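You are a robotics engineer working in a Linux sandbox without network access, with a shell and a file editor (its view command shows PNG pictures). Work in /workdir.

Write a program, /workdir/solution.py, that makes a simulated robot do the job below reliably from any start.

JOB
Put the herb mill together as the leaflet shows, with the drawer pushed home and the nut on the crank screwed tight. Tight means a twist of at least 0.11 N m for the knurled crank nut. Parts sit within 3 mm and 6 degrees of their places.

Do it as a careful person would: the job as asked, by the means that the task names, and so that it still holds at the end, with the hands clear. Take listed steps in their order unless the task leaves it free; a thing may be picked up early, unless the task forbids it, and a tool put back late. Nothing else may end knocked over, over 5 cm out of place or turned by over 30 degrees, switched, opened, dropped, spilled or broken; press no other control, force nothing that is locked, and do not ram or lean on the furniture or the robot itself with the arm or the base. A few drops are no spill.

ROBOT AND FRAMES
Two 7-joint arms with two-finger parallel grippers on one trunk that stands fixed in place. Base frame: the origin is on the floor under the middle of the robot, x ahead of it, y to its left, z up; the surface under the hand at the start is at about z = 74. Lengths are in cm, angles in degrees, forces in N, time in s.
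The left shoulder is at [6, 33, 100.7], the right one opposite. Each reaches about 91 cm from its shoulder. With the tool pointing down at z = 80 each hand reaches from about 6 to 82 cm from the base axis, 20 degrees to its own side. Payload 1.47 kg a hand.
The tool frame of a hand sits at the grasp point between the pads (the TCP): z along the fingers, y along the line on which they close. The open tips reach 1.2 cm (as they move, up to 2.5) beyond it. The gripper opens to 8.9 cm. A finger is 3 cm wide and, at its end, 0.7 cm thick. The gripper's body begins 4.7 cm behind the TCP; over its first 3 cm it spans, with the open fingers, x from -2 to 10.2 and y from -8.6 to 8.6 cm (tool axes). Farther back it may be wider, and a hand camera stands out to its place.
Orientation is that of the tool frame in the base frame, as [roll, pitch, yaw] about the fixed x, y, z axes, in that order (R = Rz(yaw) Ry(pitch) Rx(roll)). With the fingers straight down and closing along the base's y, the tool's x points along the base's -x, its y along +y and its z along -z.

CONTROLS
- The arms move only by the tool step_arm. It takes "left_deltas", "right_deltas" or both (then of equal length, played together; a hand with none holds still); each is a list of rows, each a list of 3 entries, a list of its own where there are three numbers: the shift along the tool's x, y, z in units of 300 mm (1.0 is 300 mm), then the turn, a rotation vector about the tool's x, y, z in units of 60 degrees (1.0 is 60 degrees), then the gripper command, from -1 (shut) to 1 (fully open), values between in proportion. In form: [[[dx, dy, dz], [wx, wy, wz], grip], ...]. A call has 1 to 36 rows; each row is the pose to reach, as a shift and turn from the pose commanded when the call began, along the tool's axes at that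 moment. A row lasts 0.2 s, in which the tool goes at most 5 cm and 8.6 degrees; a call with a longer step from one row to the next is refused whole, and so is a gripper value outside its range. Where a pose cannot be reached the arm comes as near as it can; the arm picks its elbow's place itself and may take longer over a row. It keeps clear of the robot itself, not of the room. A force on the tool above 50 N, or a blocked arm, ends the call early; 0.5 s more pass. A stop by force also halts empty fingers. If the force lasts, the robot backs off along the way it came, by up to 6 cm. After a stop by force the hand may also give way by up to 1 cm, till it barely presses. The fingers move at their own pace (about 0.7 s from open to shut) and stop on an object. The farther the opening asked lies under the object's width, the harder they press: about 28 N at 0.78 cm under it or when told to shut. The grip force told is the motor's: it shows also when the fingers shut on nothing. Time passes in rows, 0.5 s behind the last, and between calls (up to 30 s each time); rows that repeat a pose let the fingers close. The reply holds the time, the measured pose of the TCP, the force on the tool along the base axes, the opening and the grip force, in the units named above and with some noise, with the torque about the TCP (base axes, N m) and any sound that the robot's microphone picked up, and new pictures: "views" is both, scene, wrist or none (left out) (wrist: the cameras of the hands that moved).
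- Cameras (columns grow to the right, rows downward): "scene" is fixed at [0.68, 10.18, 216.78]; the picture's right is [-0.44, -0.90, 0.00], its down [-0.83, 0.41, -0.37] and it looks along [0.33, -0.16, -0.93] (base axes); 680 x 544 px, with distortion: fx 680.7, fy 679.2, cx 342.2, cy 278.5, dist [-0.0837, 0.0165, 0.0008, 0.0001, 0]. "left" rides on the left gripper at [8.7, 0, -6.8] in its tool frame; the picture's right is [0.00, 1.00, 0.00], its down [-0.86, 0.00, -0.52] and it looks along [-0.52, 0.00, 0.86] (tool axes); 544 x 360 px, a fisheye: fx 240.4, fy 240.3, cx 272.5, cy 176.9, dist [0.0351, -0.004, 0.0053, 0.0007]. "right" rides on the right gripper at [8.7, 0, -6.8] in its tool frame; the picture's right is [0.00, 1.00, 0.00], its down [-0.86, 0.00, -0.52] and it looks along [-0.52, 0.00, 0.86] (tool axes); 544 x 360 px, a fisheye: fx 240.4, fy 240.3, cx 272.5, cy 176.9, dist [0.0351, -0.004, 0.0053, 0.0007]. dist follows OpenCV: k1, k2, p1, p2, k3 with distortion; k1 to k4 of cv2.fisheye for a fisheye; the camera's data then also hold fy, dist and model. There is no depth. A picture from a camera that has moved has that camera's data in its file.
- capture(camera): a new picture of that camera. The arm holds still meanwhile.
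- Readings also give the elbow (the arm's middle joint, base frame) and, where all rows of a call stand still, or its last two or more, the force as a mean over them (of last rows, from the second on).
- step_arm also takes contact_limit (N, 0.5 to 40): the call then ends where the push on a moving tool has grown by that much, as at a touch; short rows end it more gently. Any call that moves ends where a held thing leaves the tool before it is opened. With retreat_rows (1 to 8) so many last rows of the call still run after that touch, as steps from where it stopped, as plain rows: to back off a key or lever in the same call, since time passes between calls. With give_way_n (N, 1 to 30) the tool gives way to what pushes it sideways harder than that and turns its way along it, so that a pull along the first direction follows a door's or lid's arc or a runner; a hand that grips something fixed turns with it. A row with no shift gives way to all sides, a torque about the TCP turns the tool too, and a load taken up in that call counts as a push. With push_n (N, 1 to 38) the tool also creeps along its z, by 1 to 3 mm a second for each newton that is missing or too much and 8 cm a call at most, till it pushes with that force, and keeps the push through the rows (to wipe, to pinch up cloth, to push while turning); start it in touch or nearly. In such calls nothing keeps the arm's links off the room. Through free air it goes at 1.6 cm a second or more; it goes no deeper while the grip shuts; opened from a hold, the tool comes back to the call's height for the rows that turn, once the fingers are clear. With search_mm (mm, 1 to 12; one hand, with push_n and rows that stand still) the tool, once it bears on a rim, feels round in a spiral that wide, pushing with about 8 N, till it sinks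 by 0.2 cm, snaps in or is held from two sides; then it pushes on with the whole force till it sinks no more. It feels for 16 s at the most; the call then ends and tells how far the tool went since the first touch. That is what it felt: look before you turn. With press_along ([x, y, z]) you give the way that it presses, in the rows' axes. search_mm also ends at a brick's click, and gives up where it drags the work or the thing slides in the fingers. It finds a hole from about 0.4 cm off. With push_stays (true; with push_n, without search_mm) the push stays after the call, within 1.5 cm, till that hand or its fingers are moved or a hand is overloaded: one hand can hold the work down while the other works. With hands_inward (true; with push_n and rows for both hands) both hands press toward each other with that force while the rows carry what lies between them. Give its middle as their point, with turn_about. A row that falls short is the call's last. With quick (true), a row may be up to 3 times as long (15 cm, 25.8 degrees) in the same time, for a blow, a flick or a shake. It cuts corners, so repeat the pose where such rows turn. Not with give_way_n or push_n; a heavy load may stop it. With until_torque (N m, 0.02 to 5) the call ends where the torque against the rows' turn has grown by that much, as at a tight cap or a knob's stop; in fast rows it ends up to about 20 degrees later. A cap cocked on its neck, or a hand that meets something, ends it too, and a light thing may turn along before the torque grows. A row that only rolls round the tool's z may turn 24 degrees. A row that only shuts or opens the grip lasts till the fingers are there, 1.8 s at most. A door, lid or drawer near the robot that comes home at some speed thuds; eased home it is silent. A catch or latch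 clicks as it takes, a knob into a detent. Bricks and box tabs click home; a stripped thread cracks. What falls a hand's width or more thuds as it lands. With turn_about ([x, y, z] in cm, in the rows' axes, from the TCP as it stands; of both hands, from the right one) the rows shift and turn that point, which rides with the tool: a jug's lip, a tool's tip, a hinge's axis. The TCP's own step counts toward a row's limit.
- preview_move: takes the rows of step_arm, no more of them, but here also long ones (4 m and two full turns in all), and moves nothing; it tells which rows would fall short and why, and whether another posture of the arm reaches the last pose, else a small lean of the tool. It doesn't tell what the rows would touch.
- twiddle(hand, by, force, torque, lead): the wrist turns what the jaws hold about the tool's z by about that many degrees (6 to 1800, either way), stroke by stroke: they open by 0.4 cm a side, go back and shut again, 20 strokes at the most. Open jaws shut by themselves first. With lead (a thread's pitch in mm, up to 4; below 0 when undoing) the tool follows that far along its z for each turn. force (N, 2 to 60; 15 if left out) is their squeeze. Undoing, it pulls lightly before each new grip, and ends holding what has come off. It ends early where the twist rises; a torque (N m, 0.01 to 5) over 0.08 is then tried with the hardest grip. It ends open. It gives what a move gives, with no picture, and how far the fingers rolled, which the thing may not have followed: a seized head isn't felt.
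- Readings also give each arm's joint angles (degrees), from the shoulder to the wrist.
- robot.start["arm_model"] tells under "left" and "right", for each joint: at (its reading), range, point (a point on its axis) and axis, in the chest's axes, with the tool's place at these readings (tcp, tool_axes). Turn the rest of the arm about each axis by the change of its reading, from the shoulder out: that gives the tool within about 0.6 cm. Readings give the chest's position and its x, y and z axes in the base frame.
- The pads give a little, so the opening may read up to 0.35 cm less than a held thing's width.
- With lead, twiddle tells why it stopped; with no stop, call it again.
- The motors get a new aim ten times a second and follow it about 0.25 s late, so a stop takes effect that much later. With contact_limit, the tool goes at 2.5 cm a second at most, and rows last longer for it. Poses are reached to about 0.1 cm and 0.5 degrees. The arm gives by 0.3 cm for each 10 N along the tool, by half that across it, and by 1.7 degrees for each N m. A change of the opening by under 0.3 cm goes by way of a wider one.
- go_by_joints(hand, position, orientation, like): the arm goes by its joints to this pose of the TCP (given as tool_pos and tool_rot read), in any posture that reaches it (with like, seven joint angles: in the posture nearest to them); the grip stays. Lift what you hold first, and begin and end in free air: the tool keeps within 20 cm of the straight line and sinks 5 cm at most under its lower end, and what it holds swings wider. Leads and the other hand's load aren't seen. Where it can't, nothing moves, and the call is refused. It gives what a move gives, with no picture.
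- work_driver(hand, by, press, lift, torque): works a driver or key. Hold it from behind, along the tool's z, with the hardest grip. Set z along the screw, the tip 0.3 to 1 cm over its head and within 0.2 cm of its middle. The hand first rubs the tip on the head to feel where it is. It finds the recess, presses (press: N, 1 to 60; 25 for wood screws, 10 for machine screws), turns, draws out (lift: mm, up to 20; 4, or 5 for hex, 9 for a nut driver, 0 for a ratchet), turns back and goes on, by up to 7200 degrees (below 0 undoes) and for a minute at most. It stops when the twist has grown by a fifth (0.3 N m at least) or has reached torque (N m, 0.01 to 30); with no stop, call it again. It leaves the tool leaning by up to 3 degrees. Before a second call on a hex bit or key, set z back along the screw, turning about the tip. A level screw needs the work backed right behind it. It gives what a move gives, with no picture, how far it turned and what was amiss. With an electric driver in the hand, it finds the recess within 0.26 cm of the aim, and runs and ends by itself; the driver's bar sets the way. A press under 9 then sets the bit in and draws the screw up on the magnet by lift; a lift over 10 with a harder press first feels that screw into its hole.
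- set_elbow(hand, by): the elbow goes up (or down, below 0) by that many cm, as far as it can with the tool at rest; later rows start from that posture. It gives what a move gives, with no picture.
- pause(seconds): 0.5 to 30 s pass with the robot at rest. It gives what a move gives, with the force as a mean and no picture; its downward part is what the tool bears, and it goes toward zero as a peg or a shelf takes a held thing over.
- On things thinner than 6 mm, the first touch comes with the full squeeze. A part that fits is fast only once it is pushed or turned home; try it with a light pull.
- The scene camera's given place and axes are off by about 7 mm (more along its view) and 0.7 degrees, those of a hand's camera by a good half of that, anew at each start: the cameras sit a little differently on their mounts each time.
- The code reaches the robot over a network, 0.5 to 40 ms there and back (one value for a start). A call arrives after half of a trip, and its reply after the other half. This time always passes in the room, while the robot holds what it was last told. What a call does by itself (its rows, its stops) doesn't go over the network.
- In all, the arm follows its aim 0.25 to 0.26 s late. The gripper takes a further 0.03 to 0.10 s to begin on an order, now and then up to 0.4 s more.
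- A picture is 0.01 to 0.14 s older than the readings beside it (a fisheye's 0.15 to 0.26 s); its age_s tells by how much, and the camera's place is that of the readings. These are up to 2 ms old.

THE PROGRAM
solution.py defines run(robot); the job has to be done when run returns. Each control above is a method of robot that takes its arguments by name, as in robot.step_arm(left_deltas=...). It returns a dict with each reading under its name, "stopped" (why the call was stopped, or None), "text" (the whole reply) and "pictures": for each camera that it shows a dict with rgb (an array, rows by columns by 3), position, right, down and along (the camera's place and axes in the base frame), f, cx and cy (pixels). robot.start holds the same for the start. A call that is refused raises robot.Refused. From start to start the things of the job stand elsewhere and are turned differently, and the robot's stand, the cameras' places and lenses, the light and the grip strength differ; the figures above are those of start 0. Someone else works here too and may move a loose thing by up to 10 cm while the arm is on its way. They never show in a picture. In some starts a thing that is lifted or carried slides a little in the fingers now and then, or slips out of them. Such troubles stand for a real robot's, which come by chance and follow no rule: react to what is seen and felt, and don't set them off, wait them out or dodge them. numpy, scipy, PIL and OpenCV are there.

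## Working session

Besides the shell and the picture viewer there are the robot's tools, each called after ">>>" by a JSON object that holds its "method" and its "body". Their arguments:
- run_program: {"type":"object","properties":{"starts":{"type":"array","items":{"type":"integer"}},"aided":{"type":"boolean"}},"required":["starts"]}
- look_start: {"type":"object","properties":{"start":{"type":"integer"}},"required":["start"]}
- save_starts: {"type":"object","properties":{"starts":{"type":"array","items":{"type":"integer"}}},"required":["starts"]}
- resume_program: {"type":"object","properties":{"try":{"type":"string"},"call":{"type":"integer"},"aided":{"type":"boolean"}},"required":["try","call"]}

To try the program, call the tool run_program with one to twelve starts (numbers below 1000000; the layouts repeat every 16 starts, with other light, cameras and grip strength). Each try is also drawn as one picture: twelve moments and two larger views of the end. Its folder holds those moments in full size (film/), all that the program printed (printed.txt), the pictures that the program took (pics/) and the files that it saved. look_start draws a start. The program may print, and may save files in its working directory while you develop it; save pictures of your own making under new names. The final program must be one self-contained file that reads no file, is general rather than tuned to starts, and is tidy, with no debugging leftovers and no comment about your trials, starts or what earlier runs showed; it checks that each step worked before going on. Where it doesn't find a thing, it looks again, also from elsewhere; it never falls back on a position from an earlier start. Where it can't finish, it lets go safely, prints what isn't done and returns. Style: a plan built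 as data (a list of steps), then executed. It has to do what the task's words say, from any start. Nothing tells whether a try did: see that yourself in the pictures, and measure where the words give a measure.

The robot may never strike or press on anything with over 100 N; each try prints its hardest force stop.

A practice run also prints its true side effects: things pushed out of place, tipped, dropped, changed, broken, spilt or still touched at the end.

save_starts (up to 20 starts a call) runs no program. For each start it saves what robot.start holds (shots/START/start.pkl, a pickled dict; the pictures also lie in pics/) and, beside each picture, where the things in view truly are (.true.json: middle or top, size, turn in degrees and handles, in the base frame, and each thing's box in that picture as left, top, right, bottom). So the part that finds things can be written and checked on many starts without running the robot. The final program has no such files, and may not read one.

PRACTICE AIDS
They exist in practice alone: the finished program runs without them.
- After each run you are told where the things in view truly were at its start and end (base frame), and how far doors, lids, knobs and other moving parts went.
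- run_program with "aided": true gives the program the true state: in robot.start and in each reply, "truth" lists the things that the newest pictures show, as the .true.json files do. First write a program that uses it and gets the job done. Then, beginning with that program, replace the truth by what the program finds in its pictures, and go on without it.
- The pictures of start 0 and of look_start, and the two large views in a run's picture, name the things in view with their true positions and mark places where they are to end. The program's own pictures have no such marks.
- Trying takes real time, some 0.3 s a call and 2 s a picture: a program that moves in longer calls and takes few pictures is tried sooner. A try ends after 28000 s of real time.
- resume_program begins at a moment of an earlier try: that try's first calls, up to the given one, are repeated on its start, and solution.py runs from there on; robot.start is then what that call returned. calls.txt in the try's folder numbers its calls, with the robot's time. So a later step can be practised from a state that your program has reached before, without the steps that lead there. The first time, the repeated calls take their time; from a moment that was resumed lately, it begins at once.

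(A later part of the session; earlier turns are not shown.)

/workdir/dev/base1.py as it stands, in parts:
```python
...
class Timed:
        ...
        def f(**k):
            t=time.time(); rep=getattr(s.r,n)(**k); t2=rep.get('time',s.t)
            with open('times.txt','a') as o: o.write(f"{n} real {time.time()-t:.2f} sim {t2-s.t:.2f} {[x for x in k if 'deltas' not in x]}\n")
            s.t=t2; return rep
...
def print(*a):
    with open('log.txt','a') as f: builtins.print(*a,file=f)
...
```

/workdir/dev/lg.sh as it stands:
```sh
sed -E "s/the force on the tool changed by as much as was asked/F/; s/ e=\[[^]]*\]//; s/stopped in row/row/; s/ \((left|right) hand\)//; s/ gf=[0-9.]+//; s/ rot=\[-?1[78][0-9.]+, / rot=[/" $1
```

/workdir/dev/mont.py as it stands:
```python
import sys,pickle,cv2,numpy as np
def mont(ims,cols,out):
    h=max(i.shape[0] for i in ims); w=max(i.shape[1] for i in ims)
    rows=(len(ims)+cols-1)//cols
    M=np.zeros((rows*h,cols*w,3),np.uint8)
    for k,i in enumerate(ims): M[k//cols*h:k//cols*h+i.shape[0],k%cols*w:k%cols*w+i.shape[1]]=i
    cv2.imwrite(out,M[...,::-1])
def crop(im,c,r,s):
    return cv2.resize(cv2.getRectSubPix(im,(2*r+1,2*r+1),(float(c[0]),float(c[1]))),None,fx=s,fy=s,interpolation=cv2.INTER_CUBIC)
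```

```bash
cd /workdir && for s in 24 40 56; do echo "== $s"; sh dev/lg.sh runs/012_start$s/log.txt | grep -v "herb mill" | sed -E 's/ T=\[[^]]*\]//' | awk '/shut ring/{m=1} /shut knurled/{m=0} !m || /left to go/' | grep -v "truth mill crank\|^stroke\|left F" | cut -c1-230; done
```

```text
== 24
wall 20:48:14
variant 1
shut powder drawer: t=21.3 p=[62.55 49.65 78.46] rot=[0.0, -178.1] F=[0.1, -1.4, 0.2] w=5.59 []
   !! ['left hand out of reach, approached as far as the arm can: row 14 (row 14: joint 1, 7 at its end (1 is at the shoulder); short by 0.7 cm and 6.0 degrees)']
   truth powder drawer [32.0, 16.4, 89.5] -98.0 0 [87.3, 91.8]
   !! ['left hand out of reach, approached as far as the arm can: row 1 (row 1: joint 1, 7 at its end (1 is at the shoulder); short by 2.4 cm and 4.0 degrees)']
   !! ['left hand out of reach, approached as far as the arm can: row 1 (row 1: joint 1, 7 at its end (1 is at the shoulder); short by 1.2 cm and 2.0 degrees)']
   !! ['left hand out of reach, approached as far as the arm can: row 1 (row 1: joint 1, 7 at its end (1 is at the shoulder); short by 0.7 cm and 0.0 degrees)']
   !! ['left hand out of reach, approached as far as the arm can: row 1 (row 1: joint 1, 7 at its end (1 is at the shoulder); short by 2.7 cm and 1.0 degrees)']
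   fine 5 [-0.17 -0.43 -1.53]
   !! ['left hand out of reach, approached as far as the arm can: row 4 (row 4: joint 1, 7 at its end (1 is at the shoulder); short by 0.5 cm and 0.0 degrees)']
   at (0, 0) [ 0.31  0.3  -0.93]
   !! ['left hand out of reach, approached as far as the arm can: row 1 (row 1: joint 1, 7 at its end (1 is at the shoulder); short by 1.1 cm and 1.0 degrees)']
   !! ['left hand out of reach, approached as far as the arm can: row 1 (row 1: joint 1, 7 at its end (1 is at the shoulder); short by 1.4 cm and 1.0 degrees)']
   !! ['left hand out of reach, approached as far as the arm can: row 1 (row 1: joint 1, 7 at its end (1 is at the shoulder); short by 1.2 cm and 1.0 degrees)']
   !! ['left hand out of reach, approached as far as the arm can: row 1 (row 1: joint 1, 7 at its end (1 is at the shoulder); short by 1.1 cm and 1.0 degrees)']
   !! ['left hand out of reach, approached as far as the arm can: row 1 (row 1: joint 1, 7 at its end (1 is at the shoulder); short by 1.1 cm and 1.0 degrees)']
   !! ['left hand out of reach, approached as far as the arm can: row 1 (row 1: joint 1, 7 at its end (1 is at the shoulder); short by 1.0 cm and 1.0 degrees)']
   fine 5 [-0.09 -0.23 -0.56]
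   at (-0.1, 0) [ 0.08  0.22 -0.4 ]
   !! ['left hand out of reach, approached as far as the arm can: row 1 (row 1: joint 1, 7 at its end (1 is at the shoulder); short by 0.6 cm and 2.0 degrees)']
   !! ['left hand out of reach, approached as far as the arm can: row 1 (row 1: joint 1, 7 at its end (1 is at the shoulder); short by 0.7 cm and 1.0 degrees)']
   !! ['left hand out of reach, approached as far as the arm can: row 1 (row 1: joint 1, 7 at its end (1 is at the shoulder); short by 0.8 cm and 1.0 degrees)']
   !! ['left hand out of reach, approached as far as the arm can: row 1 (row 1: joint 1, 7 at its end (1 is at the shoulder); short by 0.7 cm and 1.0 degrees)']
   !! ['left hand out of reach, approached as far as the arm can: row 1 (row 1: joint 1, 7 at its end (1 is at the shoulder); short by 0.8 cm and 1.0 degrees)']
   !! ['left hand out of reach, approached as far as the arm can: row 1 (row 1: joint 1, 7 at its end (1 is at the shoulder); short by 0.7 cm and 1.0 degrees)']
   fine 5 [-0.05 -0.12 -0.32]
   at (0.1, 0) [ 0.24  0.18 -0.24]
   !! ['left hand out of reach, approached as far as the arm can: row 1 (row 1: joint 1, 7 at its end (1 is at the shoulder); short by 0.6 cm and 1.0 degrees)']
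   !! ['left hand out of reach, approached as far as the arm can: row 1 (row 1: joint 1, 7 at its end (1 is at the shoulder); short by 0.8 cm and 1.0 degrees)']
   !! ['left hand out of reach, approached as far as the arm can: row 1 (row 1: joint 1, 7 at its end (1 is at the shoulder); short by 0.8 cm and 2.0 degrees)']
   !! ['left hand out of reach, approached as far as the arm can: row 1 (row 1: joint 1, 7 at its end (1 is at the shoulder); short by 0.8 cm and 2.0 degrees)']
   !! ['left hand out of reach, approached as far as the arm can: row 1 (row 1: joint 1, 7 at its end (1 is at the shoulder); short by 0.8 cm and 2.0 degrees)']
   !! ['left hand out of reach, approached as far as the arm can: row 1 (row 1: joint 1, 7 at its end (1 is at the shoulder); short by 0.7 cm and 2.0 degrees)']
   fine 5 [-0.05 -0.13 -0.26]
   at (0, 0.1) [ 0.27  0.16 -0.22]
   !! ['left hand out of reach, approached as far as the arm can: row 1 (row 1: joint 1, 7 at its end (1 is at the shoulder); short by 0.5 cm and 2.0 degrees)']
   !! ['left hand out of reach, approached as far as the arm can: row 1 (row 1: joint 1, 7 at its end (1 is at the shoulder); short by 0.6 cm and 2.0 degrees)']
   !! ['left hand out of reach, approached as far as the arm can: row 1 (row 1: joint 1, 7 at its end (1 is at the shoulder); short by 0.7 cm and 2.0 degrees)']
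   !! ['left hand out of reach, approached as far as the arm can: row 1 (row 1: joint 1, 7 at its end (1 is at the shoulder); short by 0.6 cm and 2.0 degrees)']
   !! ['left hand out of reach, approached as far as the arm can: row 1 (row 1: joint 1, 7 at its end (1 is at the shoulder); short by 0.6 cm and 2.0 degrees)']
   !! ['left hand out of reach, approached as far as the arm can: row 1 (row 1: joint 1, 7 at its end (1 is at the shoulder); short by 0.6 cm and 2.0 degrees)']
   fine 5 [-0.05 -0.12 -0.26]
   at (0, -0.1) [ 0.16  0.22 -0.34]
   !! ['left hand out of reach, approached as far as the arm can: row 1 (row 1: joint 1, 7 at its end (1 is at the shoulder); short by 0.6 cm and 2.0 degrees)']
   !! ['left hand out of reach, approached as far as the arm can: row 1 (row 1: joint 1, 7 at its end (1 is at the shoulder); short by 0.8 cm and 2.0 degrees)']
   !! ['left hand out of reach, approached as far as the arm can: row 1 (row 1: joint 1, 7 at its end (1 is at the shoulder); short by 0.6 cm and 2.0 degrees)']
   !! ['left hand out of reach, approached as far as the arm can: row 1 (row 1: joint 1, 7 at its end (1 is at the shoulder); short by 0.6 cm and 2.0 degrees)']
   !! ['left hand out of reach, approached as far as the arm can: row 1 (row 1: joint 1, 7 at its end (1 is at the shoulder); short by 0.6 cm and 2.0 degrees)']
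   !! ['left hand out of reach, approached as far as the arm can: row 1 (row 1: joint 1, 7 at its end (1 is at the shoulder); short by 0.6 cm and 2.0 degrees)']
   fine 5 [-0.05 -0.13 -0.31]
   at (-0.1, -0.1) [ 0.06  0.2  -0.31]
   !! ['left hand out of reach, approached as far as the arm can: row 1 (row 1: joint 1, 7 at its end (1 is at the shoulder); short by 0.5 cm and 2.0 degrees)']
   !! ['left hand out of reach, approached as far as the arm can: row 1 (row 1: joint 1, 7 at its end (1 is at the shoulder); short by 0.6 cm and 1.0 degrees)']
   !! ['left hand out of reach, approached as far as the arm can: row 1 (row 1: joint 1, 7 at its end (1 is at the shoulder); short by 0.6 cm and 1.0 degrees)']
   !! ['left hand out of reach, approached as far as the arm can: row 1 (row 1: joint 1, 7 at its end (1 is at the shoulder); short by 0.6 cm and 1.0 degrees)']
   !! ['left hand out of reach, approached as far as the arm can: row 1 (row 1: joint 1, 7 at its end (1 is at the shoulder); short by 0.6 cm and 1.0 degrees)']
   !! ['left hand out of reach, approached as far as the arm can: row 1 (row 1: joint 1, 7 at its end (1 is at the shoulder); short by 0.6 cm and 1.0 degrees)']
   fine 5 [-0.03 -0.07 -0.28]
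   at (0.1, -0.1) [ 0.22  0.19 -0.32]
   !! ['left hand out of reach, approached as far as the arm can: row 1 (row 1: joint 1, 7 at its end (1 is at the shoulder); short by 0.8 cm and 2.0 degrees)']
   !! ['left hand out of reach, approached as far as the arm can: row 1 (row 1: joint 1, 7 at its end (1 is at the shoulder); short by 0.9 cm and 2.0 degrees)']
   !! ['left hand out of reach, approached as far as the arm can: row 1 (row 1: joint 1, 7 at its end (1 is at the shoulder); short by 0.9 cm and 2.0 degrees)']
   !! ['left hand out of reach, approached as far as the arm can: row 1 (row 1: joint 1, 7 at its end (1 is at the shoulder); short by 0.9 cm and 2.0 degrees)']
   !! ['left hand out of reach, approached as far as the arm can: row 1 (row 1: joint 1, 7 at its end (1 is at the shoulder); short by 0.8 cm and 2.0 degrees)']
   !! ['left hand out of reach, approached as far as the arm can: row 1 (row 1: joint 1, 7 at its end (1 is at the shoulder); short by 0.8 cm and 2.0 degrees)']
   fine 5 [-0.04 -0.1  -0.44]
   at (0, 0.2) [ 0.31  0.17 -0.17]
   !! ['left hand out of reach, approached as far as the arm can: row 1 (row 1: joint 1, 7 at its end (1 is at the shoulder); short by 0.6 cm and 2.0 degrees)']
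   !! ['left hand out of reach, approached as far as the arm can: row 1 (row 1: joint 1, 7 at its end (1 is at the shoulder); short by 0.6 cm and 2.0 degrees)']
   !! ['left hand out of reach, approached as far as the arm can: row 1 (row 1: joint 1, 7 at its end (1 is at the shoulder); short by 0.7 cm and 2.0 degrees)']
   !! ['left hand out of reach, approached as far as the arm can: row 1 (row 1: joint 1, 7 at its end (1 is at the shoulder); short by 0.6 cm and 1.0 degrees)']
   !! ['left hand out of reach, approached as far as the arm can: row 1 (row 1: joint 1, 7 at its end (1 is at the shoulder); short by 0.6 cm and 1.0 degrees)']
   !! ['left hand out of reach, approached as far as the arm can: row 1 (row 1: joint 1, 7 at its end (1 is at the shoulder); short by 0.5 cm and 1.0 degrees)']
   fine 5 [-0.03 -0.07 -0.23]
   at (0, -0.2) [ 0.18  0.23 -0.4 ]
   !! ['left hand out of reach, approached as far as the arm can: row 1 (row 1: joint 1, 7 at its end (1 is at the shoulder); short by 2.7 cm and 0.0 degrees)']
   !! ['left hand out of reach, approached as far as the arm can: row 2 (row 2: joint 1, 7 at its end (1 is at the shoulder); short by 3.5 cm and 1.0 degrees)']
   !! ['left hand out of reach, approached as far as the arm can: row 1 (row 1: joint 1, 7 at its end (1 is at the shoulder); short by 2.9 cm and 0.0 degrees)']
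   left to go [-0.09 -0.09 -0.58]
   left to go [ 0.04 -0.02 -0.03]
   left to go [ 0.05 -0.01 -0.27]
   left to go [-0.04 -0.02 -0.51]
   left to go [-0.    0.05 -0.  ]
shut knurled crank nut: t=190.7 p=[73.49 -7.03 76.99] rot=[-15.0, 20.9] F=[0.1, -0.2, 0.1] w=2.78 []
   truth knurled crank nut [40.1, -13.9, 74.9] -75.0 0 [74.0, 75.8]
shut knurled crank nut: t=204.0 p=[ 40.03 -14.05  77.16] rot=[0.0, 100.2] F=[-0.2, -0.2, -0.2] w=2.77 []
   fine 5 [0.06 0.06 0.  ]
   truth knurled crank nut [42.6, 10.3, 95.2] -75.0 0 [94.3, 96.2]
   truth burr spindle [42.6, 10.2, 87.5] -112.0 1 [81.0, 94.0]
down: t=213.8 p=[42.68 10.13 96.65] rot=[-0.1, 100.2] F=[0.7, 0.1, -0.2] w=2.77 ['row 7: F']
left [0.06 0.06 0.89]
   truth knurled crank nut [42.7, 10.3, 94.4] -76.0 0 [93.5, 95.3]
   truth burr spindle [42.7, 10.3, 87.5] -112.0 0 [81.0, 93.9]
block near: t=219.1 p=[37.39 29.58 96.55] rot=[69.9, 105.5] F=[-0.3, 0.2, 0.1] w=0.0 []
block: t=224.4 p=[40.57 17.98 94.51] rot=[69.9, 105.4] F=[0.0, 0.0, -0.4] w=0.0 []
[121.9, 22.6, -134.5, 156.8, 87.6, 86.6, 39.7] [5.03, 24.11, 129.31]
twiddle: t=264.7 p=[42.65 10.29 96.51] rot=[0.6, -80.4] F=[-0.2, -0.1, -0.3] w=4.2 ['fingers rolled: 720.0', 'strokes: 5']
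   truth knurled crank nut [42.7, 10.3, 94.2] -75.0 0 [93.3, 95.1]
twiddle: t=325.0 p=[42.58 10.42 96.31] rot=[0.4, -110.8] F=[0.4, -0.4, -0.6] w=4.2 ['fingers rolled: 930.0', 'strokes: 6']
   truth knurled crank nut [42.6, 10.3, 93.9] 75.0 0 [93.0, 94.8]
twiddle: t=390.7 p=[42.49 10.34 96.22] rot=[-0.6, 50.7] F=[0.1, -0.2, 1.0] w=4.2 ['fingers rolled: 714.0', 'strokes: 7', 'stopped: the twist at the wrist rose to the torque asked for']
   truth knurled crank nut [42.6, 10.4, 93.7] 58.0 0 [92.7, 94.6]
   truth knurled crank nut [42.6, 10.4, 93.7] 58.0 0 [92.7, 94.6]
   truth burr spindle [42.7, 10.3, 87.5] 120.0 0 [81.0, 93.9]
   truth hopper cover [42.6, 10.4, 89.9] -40.0 0 [88.7, 91.1]
   truth brass hopper [42.6, 10.3, 86.5] -75.0 0 [83.7, 89.3]
   truth ring burr [59.8, 17.5, 75.1] -35.0 0 [74.0, 76.2]
   truth powder drawer [31.0, 16.8, 76.2] -108.0 0 [74.0, 78.4]
wall 21:03:02
== 40
wall 20:48:16
variant 2
shut powder drawer: t=19.3 p=[62.54 49.66 78.52] rot=[0.0, -178.1] F=[0.6, -1.2, 0.7] w=5.61 []
   truth powder drawer [30.7, 15.0, 78.5] -112.0 0 [76.3, 80.7]
   fine 4 [0.   0.01 0.01]
   at (0, 0) [-0.03  0.91 -0.01]
deep: t=39.8 p=[35.82 13.06 79.96] rot=[0.0, 158.2] F=[-0.2, 0.6, -0.8] w=5.61 []
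   at [-0.02  5.14 -0.02]
   truth powder drawer [36.9, 12.6, 78.5] -112.0 0 [76.2, 80.7]
   truth powder drawer [36.9, 12.6, 78.4] -112.0 2 [76.0, 80.8]
knob: t=45.4 p=[31.02 15.15 79.97] rot=[0.0, 158.1] F=[-0.1, -0.1, 0.4] w=2.0 []
home: t=46.7 p=[31.5  14.9  80.01] rot=[0.0, 158.2] F=[-0.6, 0.8, 1.8] w=2.0 ['row 4: F']
[ -0.11 -12.01   6.01] -8.700000000000001
home: t=47.8 p=[31.62 14.8  80.  ] rot=[0.2, 158.2] F=[1.0, -1.1, 3.0] w=2.0 ['row 3: F']
[ -0.06 -11.87   6.  ] -8.700000000000001
   truth powder drawer [37.5, 12.4, 78.4] -112.0 2 [76.0, 80.8]
   truth powder drawer [37.5, 12.4, 78.4] -112.0 2 [76.0, 80.8]
   left to go [ 0.05 -0.02  0.08]
   left to go [-0.05 -0.01  0.01]
   left to go [ 0.1  -0.04 -0.  ]
   left to go [0.02 0.   0.01]
   left to go [0.08 0.03 0.04]
shut knurled crank nut: t=153.1 p=[73.44 -7.28 76.79] rot=[-14.7, 21.3] F=[-3.9, -1.1, 13.1] w=2.75 []
   truth knurled crank nut [39.9, -14.2, 74.9] -75.0 0 [74.0, 75.8]
shut knurled crank nut: t=165.8 p=[ 39.92 -14.17  77.1 ] rot=[0.3, 100.1] F=[0.0, -0.5, 0.4] w=2.75 []
   fine 5 [ 0.08 -0.05  0.  ]
   truth knurled crank nut [42.7, 10.3, 95.1] -75.0 0 [94.2, 96.0]
   truth burr spindle [42.6, 10.3, 87.5] -113.0 1 [81.0, 93.9]
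down: t=175.2 p=[42.55 10.32 96.61] rot=[0.2, 100.1] F=[0.1, 0.4, -1.0] w=2.75 ['row 6: F']
left [-0.05 -0.01  0.91]
   truth knurled crank nut [42.6, 10.3, 94.4] -75.0 0 [93.5, 95.4]
   truth burr spindle [42.6, 10.3, 87.5] -113.0 0 [81.0, 93.9]
block near: t=180.5 p=[37.38 29.32 96.51] rot=[70.0, 104.0] F=[0.2, -0.3, -0.3] w=0.0 []
block: t=185.8 p=[40.37 17.68 94.5 ] rot=[70.0, 104.0] F=[0.8, -0.8, -0.5] w=0.0 []
[24.4, -18.9, -32.0, 157.8, 77.0, 61.5, 42.3] [2.27, 37.82, 129.95]
roll: t=188.6 p=[42.58 10.31 96.58] rot=[0.2, 14.9] F=[0.2, 0.8, 3.6] w=2.75 []
   truth knurled crank nut [42.5, 10.3, 94.4] -161.0 0 [93.5, 95.3]
roll: t=191.3 p=[42.59 10.36 96.56] rot=[0.0, -70.2] F=[0.8, -0.6, 1.7] w=2.75 []
   truth knurled crank nut [42.6, 10.4, 94.4] 114.0 0 [93.4, 95.3]
pull: t=192.6 p=[42.54 10.35 96.56] rot=[-0.1, -70.0] F=[0.8, -0.6, 0.1] w=2.75 ['row 4: F']
   truth knurled crank nut [42.5, 10.4, 94.4] 114.0 0 [93.4, 95.3]
   truth knurled crank nut [42.5, 10.5, 94.3] -56.0 1 [93.4, 95.3]
   truth knurled crank nut [42.5, 10.4, 94.2] 156.0 1 [93.2, 95.1]
   truth knurled crank nut [42.6, 10.3, 94.0] 7.0 0 [93.1, 94.9]
   truth knurled crank nut [42.6, 10.4, 93.8] -143.0 1 [92.9, 94.8]
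   truth knurled crank nut [42.6, 10.4, 93.7] 71.0 0 [92.7, 94.6]
twiddle: t=300.4 p=[42.6  10.4  95.73] rot=[0.0, -80.1] F=[-0.7, 0.5, 0.4] w=4.21 ['fingers rolled: 8.0', 'strokes: 2', 'stopped: the twist at the wrist rose to the torque asked for']
   truth knurled crank nut [42.6, 10.3, 93.6] 62.0 0 [92.7, 94.6]
   truth knurled crank nut [42.6, 10.3, 93.6] 62.0 0 [92.7, 94.6]
   truth burr spindle [42.6, 10.3, 87.5] 122.0 0 [81.0, 93.9]
   truth hopper cover [42.6, 10.3, 90.4] -40.0 0 [89.2, 91.7]
   truth brass hopper [42.6, 10.3, 87.0] -74.0 0 [84.2, 89.8]
   truth ring burr [42.7, 10.2, 84.1] -112.0 0 [83.0, 85.2]
   truth powder drawer [37.5, 12.4, 78.4] -113.0 2 [76.0, 80.8]
wall 21:02:00
== 56
wall 20:48:17
variant 3
shut powder drawer: t=19.4 p=[62.46 49.72 78.53] rot=[0.0, -177.8] F=[-0.1, 0.5, -0.1] w=5.59 []
   truth powder drawer [30.5, 15.0, 78.5] -112.0 0 [76.3, 80.7]
   fine 2 [ 0.01  0.02 -0.01]
   at (0, 0) [-0.08  0.99 -0.09]
deep: t=38.5 p=[35.64 13.11 79.92] rot=[0.1, 158.2] F=[-1.0, -0.4, 0.7] w=5.59 []
   at [ 0.    5.03 -0.07]
   truth powder drawer [36.8, 12.6, 78.4] -112.0 0 [76.2, 80.6]
   truth powder drawer [36.7, 12.6, 78.4] -112.0 2 [76.0, 80.8]
home: t=47.7 p=[33.44 14.06 79.79] rot=[-0.2, 158.2] F=[0.0, -0.5, -0.3] w=0.0 ['row 19: F']
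[-0.05 -9.9   5.79] -9.770000000000001
home: t=48.9 p=[33.44 14.07 79.8 ] rot=[-0.2, 158.0] F=[-0.2, -0.7, 0.0] w=0.0 ['row 3: F']
[-0.06 -9.91  5.8 ] -9.770000000000001
   truth powder drawer [40.5, 11.1, 78.4] -112.0 0 [76.2, 80.6]
   truth powder drawer [40.5, 11.1, 78.4] -112.0 0 [76.2, 80.6]
   left to go [0.02 0.   0.01]
   left to go [0.05 0.1  1.92]
   left to go [-0.01 -0.07  0.01]
   left to go [-0.01 -0.02 -0.  ]
   left to go [-0.03  0.08 -0.03]
   left to go [-0.02  0.03  0.02]
shut knurled crank nut: t=157.5 p=[73.41 -7.28 76.97] rot=[-15.1, 21.0] F=[-0.8, -0.1, 0.7] w=2.76 []
   truth knurled crank nut [40.0, -14.2, 74.9] -76.0 0 [74.0, 75.8]
shut knurled crank nut: t=170.7 p=[ 39.97 -14.09  77.11] rot=[0.1, 100.0] F=[0.2, 1.0, 0.2] w=2.77 []
   fine 2 [-0.04 -0.01  0.  ]
   truth knurled crank nut [42.8, 10.3, 95.2] -76.0 0 [94.2, 96.1]
   truth burr spindle [42.6, 10.3, 87.5] -112.0 1 [81.0, 93.9]
down: t=178.0 p=[42.82 10.55 97.02] rot=[0.0, 100.0] F=[0.5, 0.7, 0.8] w=2.77 ['row 5: F']
left [0.03 0.14 1.31]
   truth knurled crank nut [42.8, 10.4, 94.8] -76.0 0 [93.9, 95.8]
   truth burr spindle [42.6, 10.3, 87.5] -112.0 0 [81.0, 93.9]
block near: t=183.2 p=[37.11 29.71 96.2 ] rot=[69.7, 105.0] F=[-0.2, -0.5, 0.2] w=0.01 []
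block: t=188.6 p=[40.32 18.15 94.25] rot=[70.1, 105.5] F=[0.6, 0.4, 0.3] w=0.01 []
[24.0, -18.6, -32.7, 157.9, 76.6, 62.1, 42.1] [2.27, 37.78, 129.87]
roll: t=191.4 p=[42.88 10.48 96.6 ] rot=[-0.1, 14.7] F=[-0.4, -0.9, 2.3] w=2.77 []
   truth knurled crank nut [42.7, 10.4, 94.4] -162.0 1 [93.5, 95.4]
roll: t=194.2 p=[42.77 10.52 96.57] rot=[-0.1, -70.0] F=[0.1, -1.5, 3.2] w=2.77 []
   truth knurled crank nut [42.7, 10.6, 94.4] 112.0 2 [93.4, 95.4]
pull: t=195.8 p=[42.81 10.49 96.56] rot=[-0.2, -69.9] F=[-1.1, -1.2, -1.2] w=2.77 ['row 5: F']
   truth knurled crank nut [42.8, 10.6, 94.4] 112.0 1 [93.4, 95.4]
twiddle: t=244.4 p=[42.43 10.46 96.54] rot=[-0.4, -69.8] F=[-0.6, 0.2, -0.8] w=4.15 ['fingers rolled: 720.0', 'strokes: 5']
   truth knurled crank nut [42.6, 10.3, 94.2] 112.0 0 [93.2, 95.1]
twiddle: t=313.6 p=[42.28 10.42 96.22] rot=[-0.3, -110.2] F=[1.0, 0.6, -0.4] w=4.19 ['fingers rolled: 1120.0', 'strokes: 7']
   truth knurled crank nut [42.4, 10.4, 93.8] 77.0 1 [92.8, 94.8]
twiddle: t=357.5 p=[42.29 10.47 96.09] rot=[0.9, 69.5] F=[0.5, 0.6, -0.1] w=4.19 ['fingers rolled: 360.0', 'strokes: 5', 'stopped: the twist at the wrist rose to the torque asked for']
   truth knurled crank nut [42.6, 10.4, 93.7] 42.0 0 [92.7, 94.6]
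   truth knurled crank nut [42.6, 10.4, 93.7] 42.0 0 [92.7, 94.6]
   truth burr spindle [42.6, 10.3, 87.5] 121.0 0 [81.0, 93.9]
   truth hopper cover [42.5, 10.4, 90.4] -48.0 0 [89.2, 91.7]
   truth brass hopper [42.6, 10.3, 87.0] -74.0 0 [84.2, 89.8]
   truth ring burr [42.6, 10.3, 84.1] -112.0 0 [83.0, 85.2]
   truth powder drawer [40.5, 11.1, 78.4] -112.0 0 [76.2, 80.6]
wall 21:04:16
```

```bash
cd /workdir/dev && python3 -c "
import pickle,cv2,numpy as np
from mont import mont
S=pickle.load(open('../runs/012_start8/shots.pkl','rb'))
ims=[(255*(s['rgb']/255.)**.6).astype(np.uint8) for s in S if s['tag'] in('block','side','end')]
ims=[cv2.resize(i,None,fx=1.3,fy=1.3,interpolation=cv2.INTER_CUBIC) for i in ims]
ims.append(cv2.imread('../start0/pics/000_scene.png')[60:528,:,::-1])
import glob; f=sorted(glob.glob('../runs/012_start8/film/*')); print(f); ims.append(cv2.imread(f[-3])[70:538,:,::-1])
mont(ims,2,'/tmp/a.png')
"
```

```text
['../runs/012_start8/film/00_0s.png', '../runs/012_start8/film/01_15s.png', '../runs/012_start8/film/02_32s.png', '../runs/012_start8/film/03_50s.png', '../runs/012_start8/film/04_70s.png', '../runs/012_start8/film/05_82s.png', '../runs/012_start8/film/06_103s.png', '../runs/012_start8/film/07_117s.png', '../runs/012_start8/film/08_140s.png', '../runs/012_start8/film/09_170s.png', '../runs/012_start8/film/10_233s.png', '../runs/012_start8/film/11_375s.png']
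```

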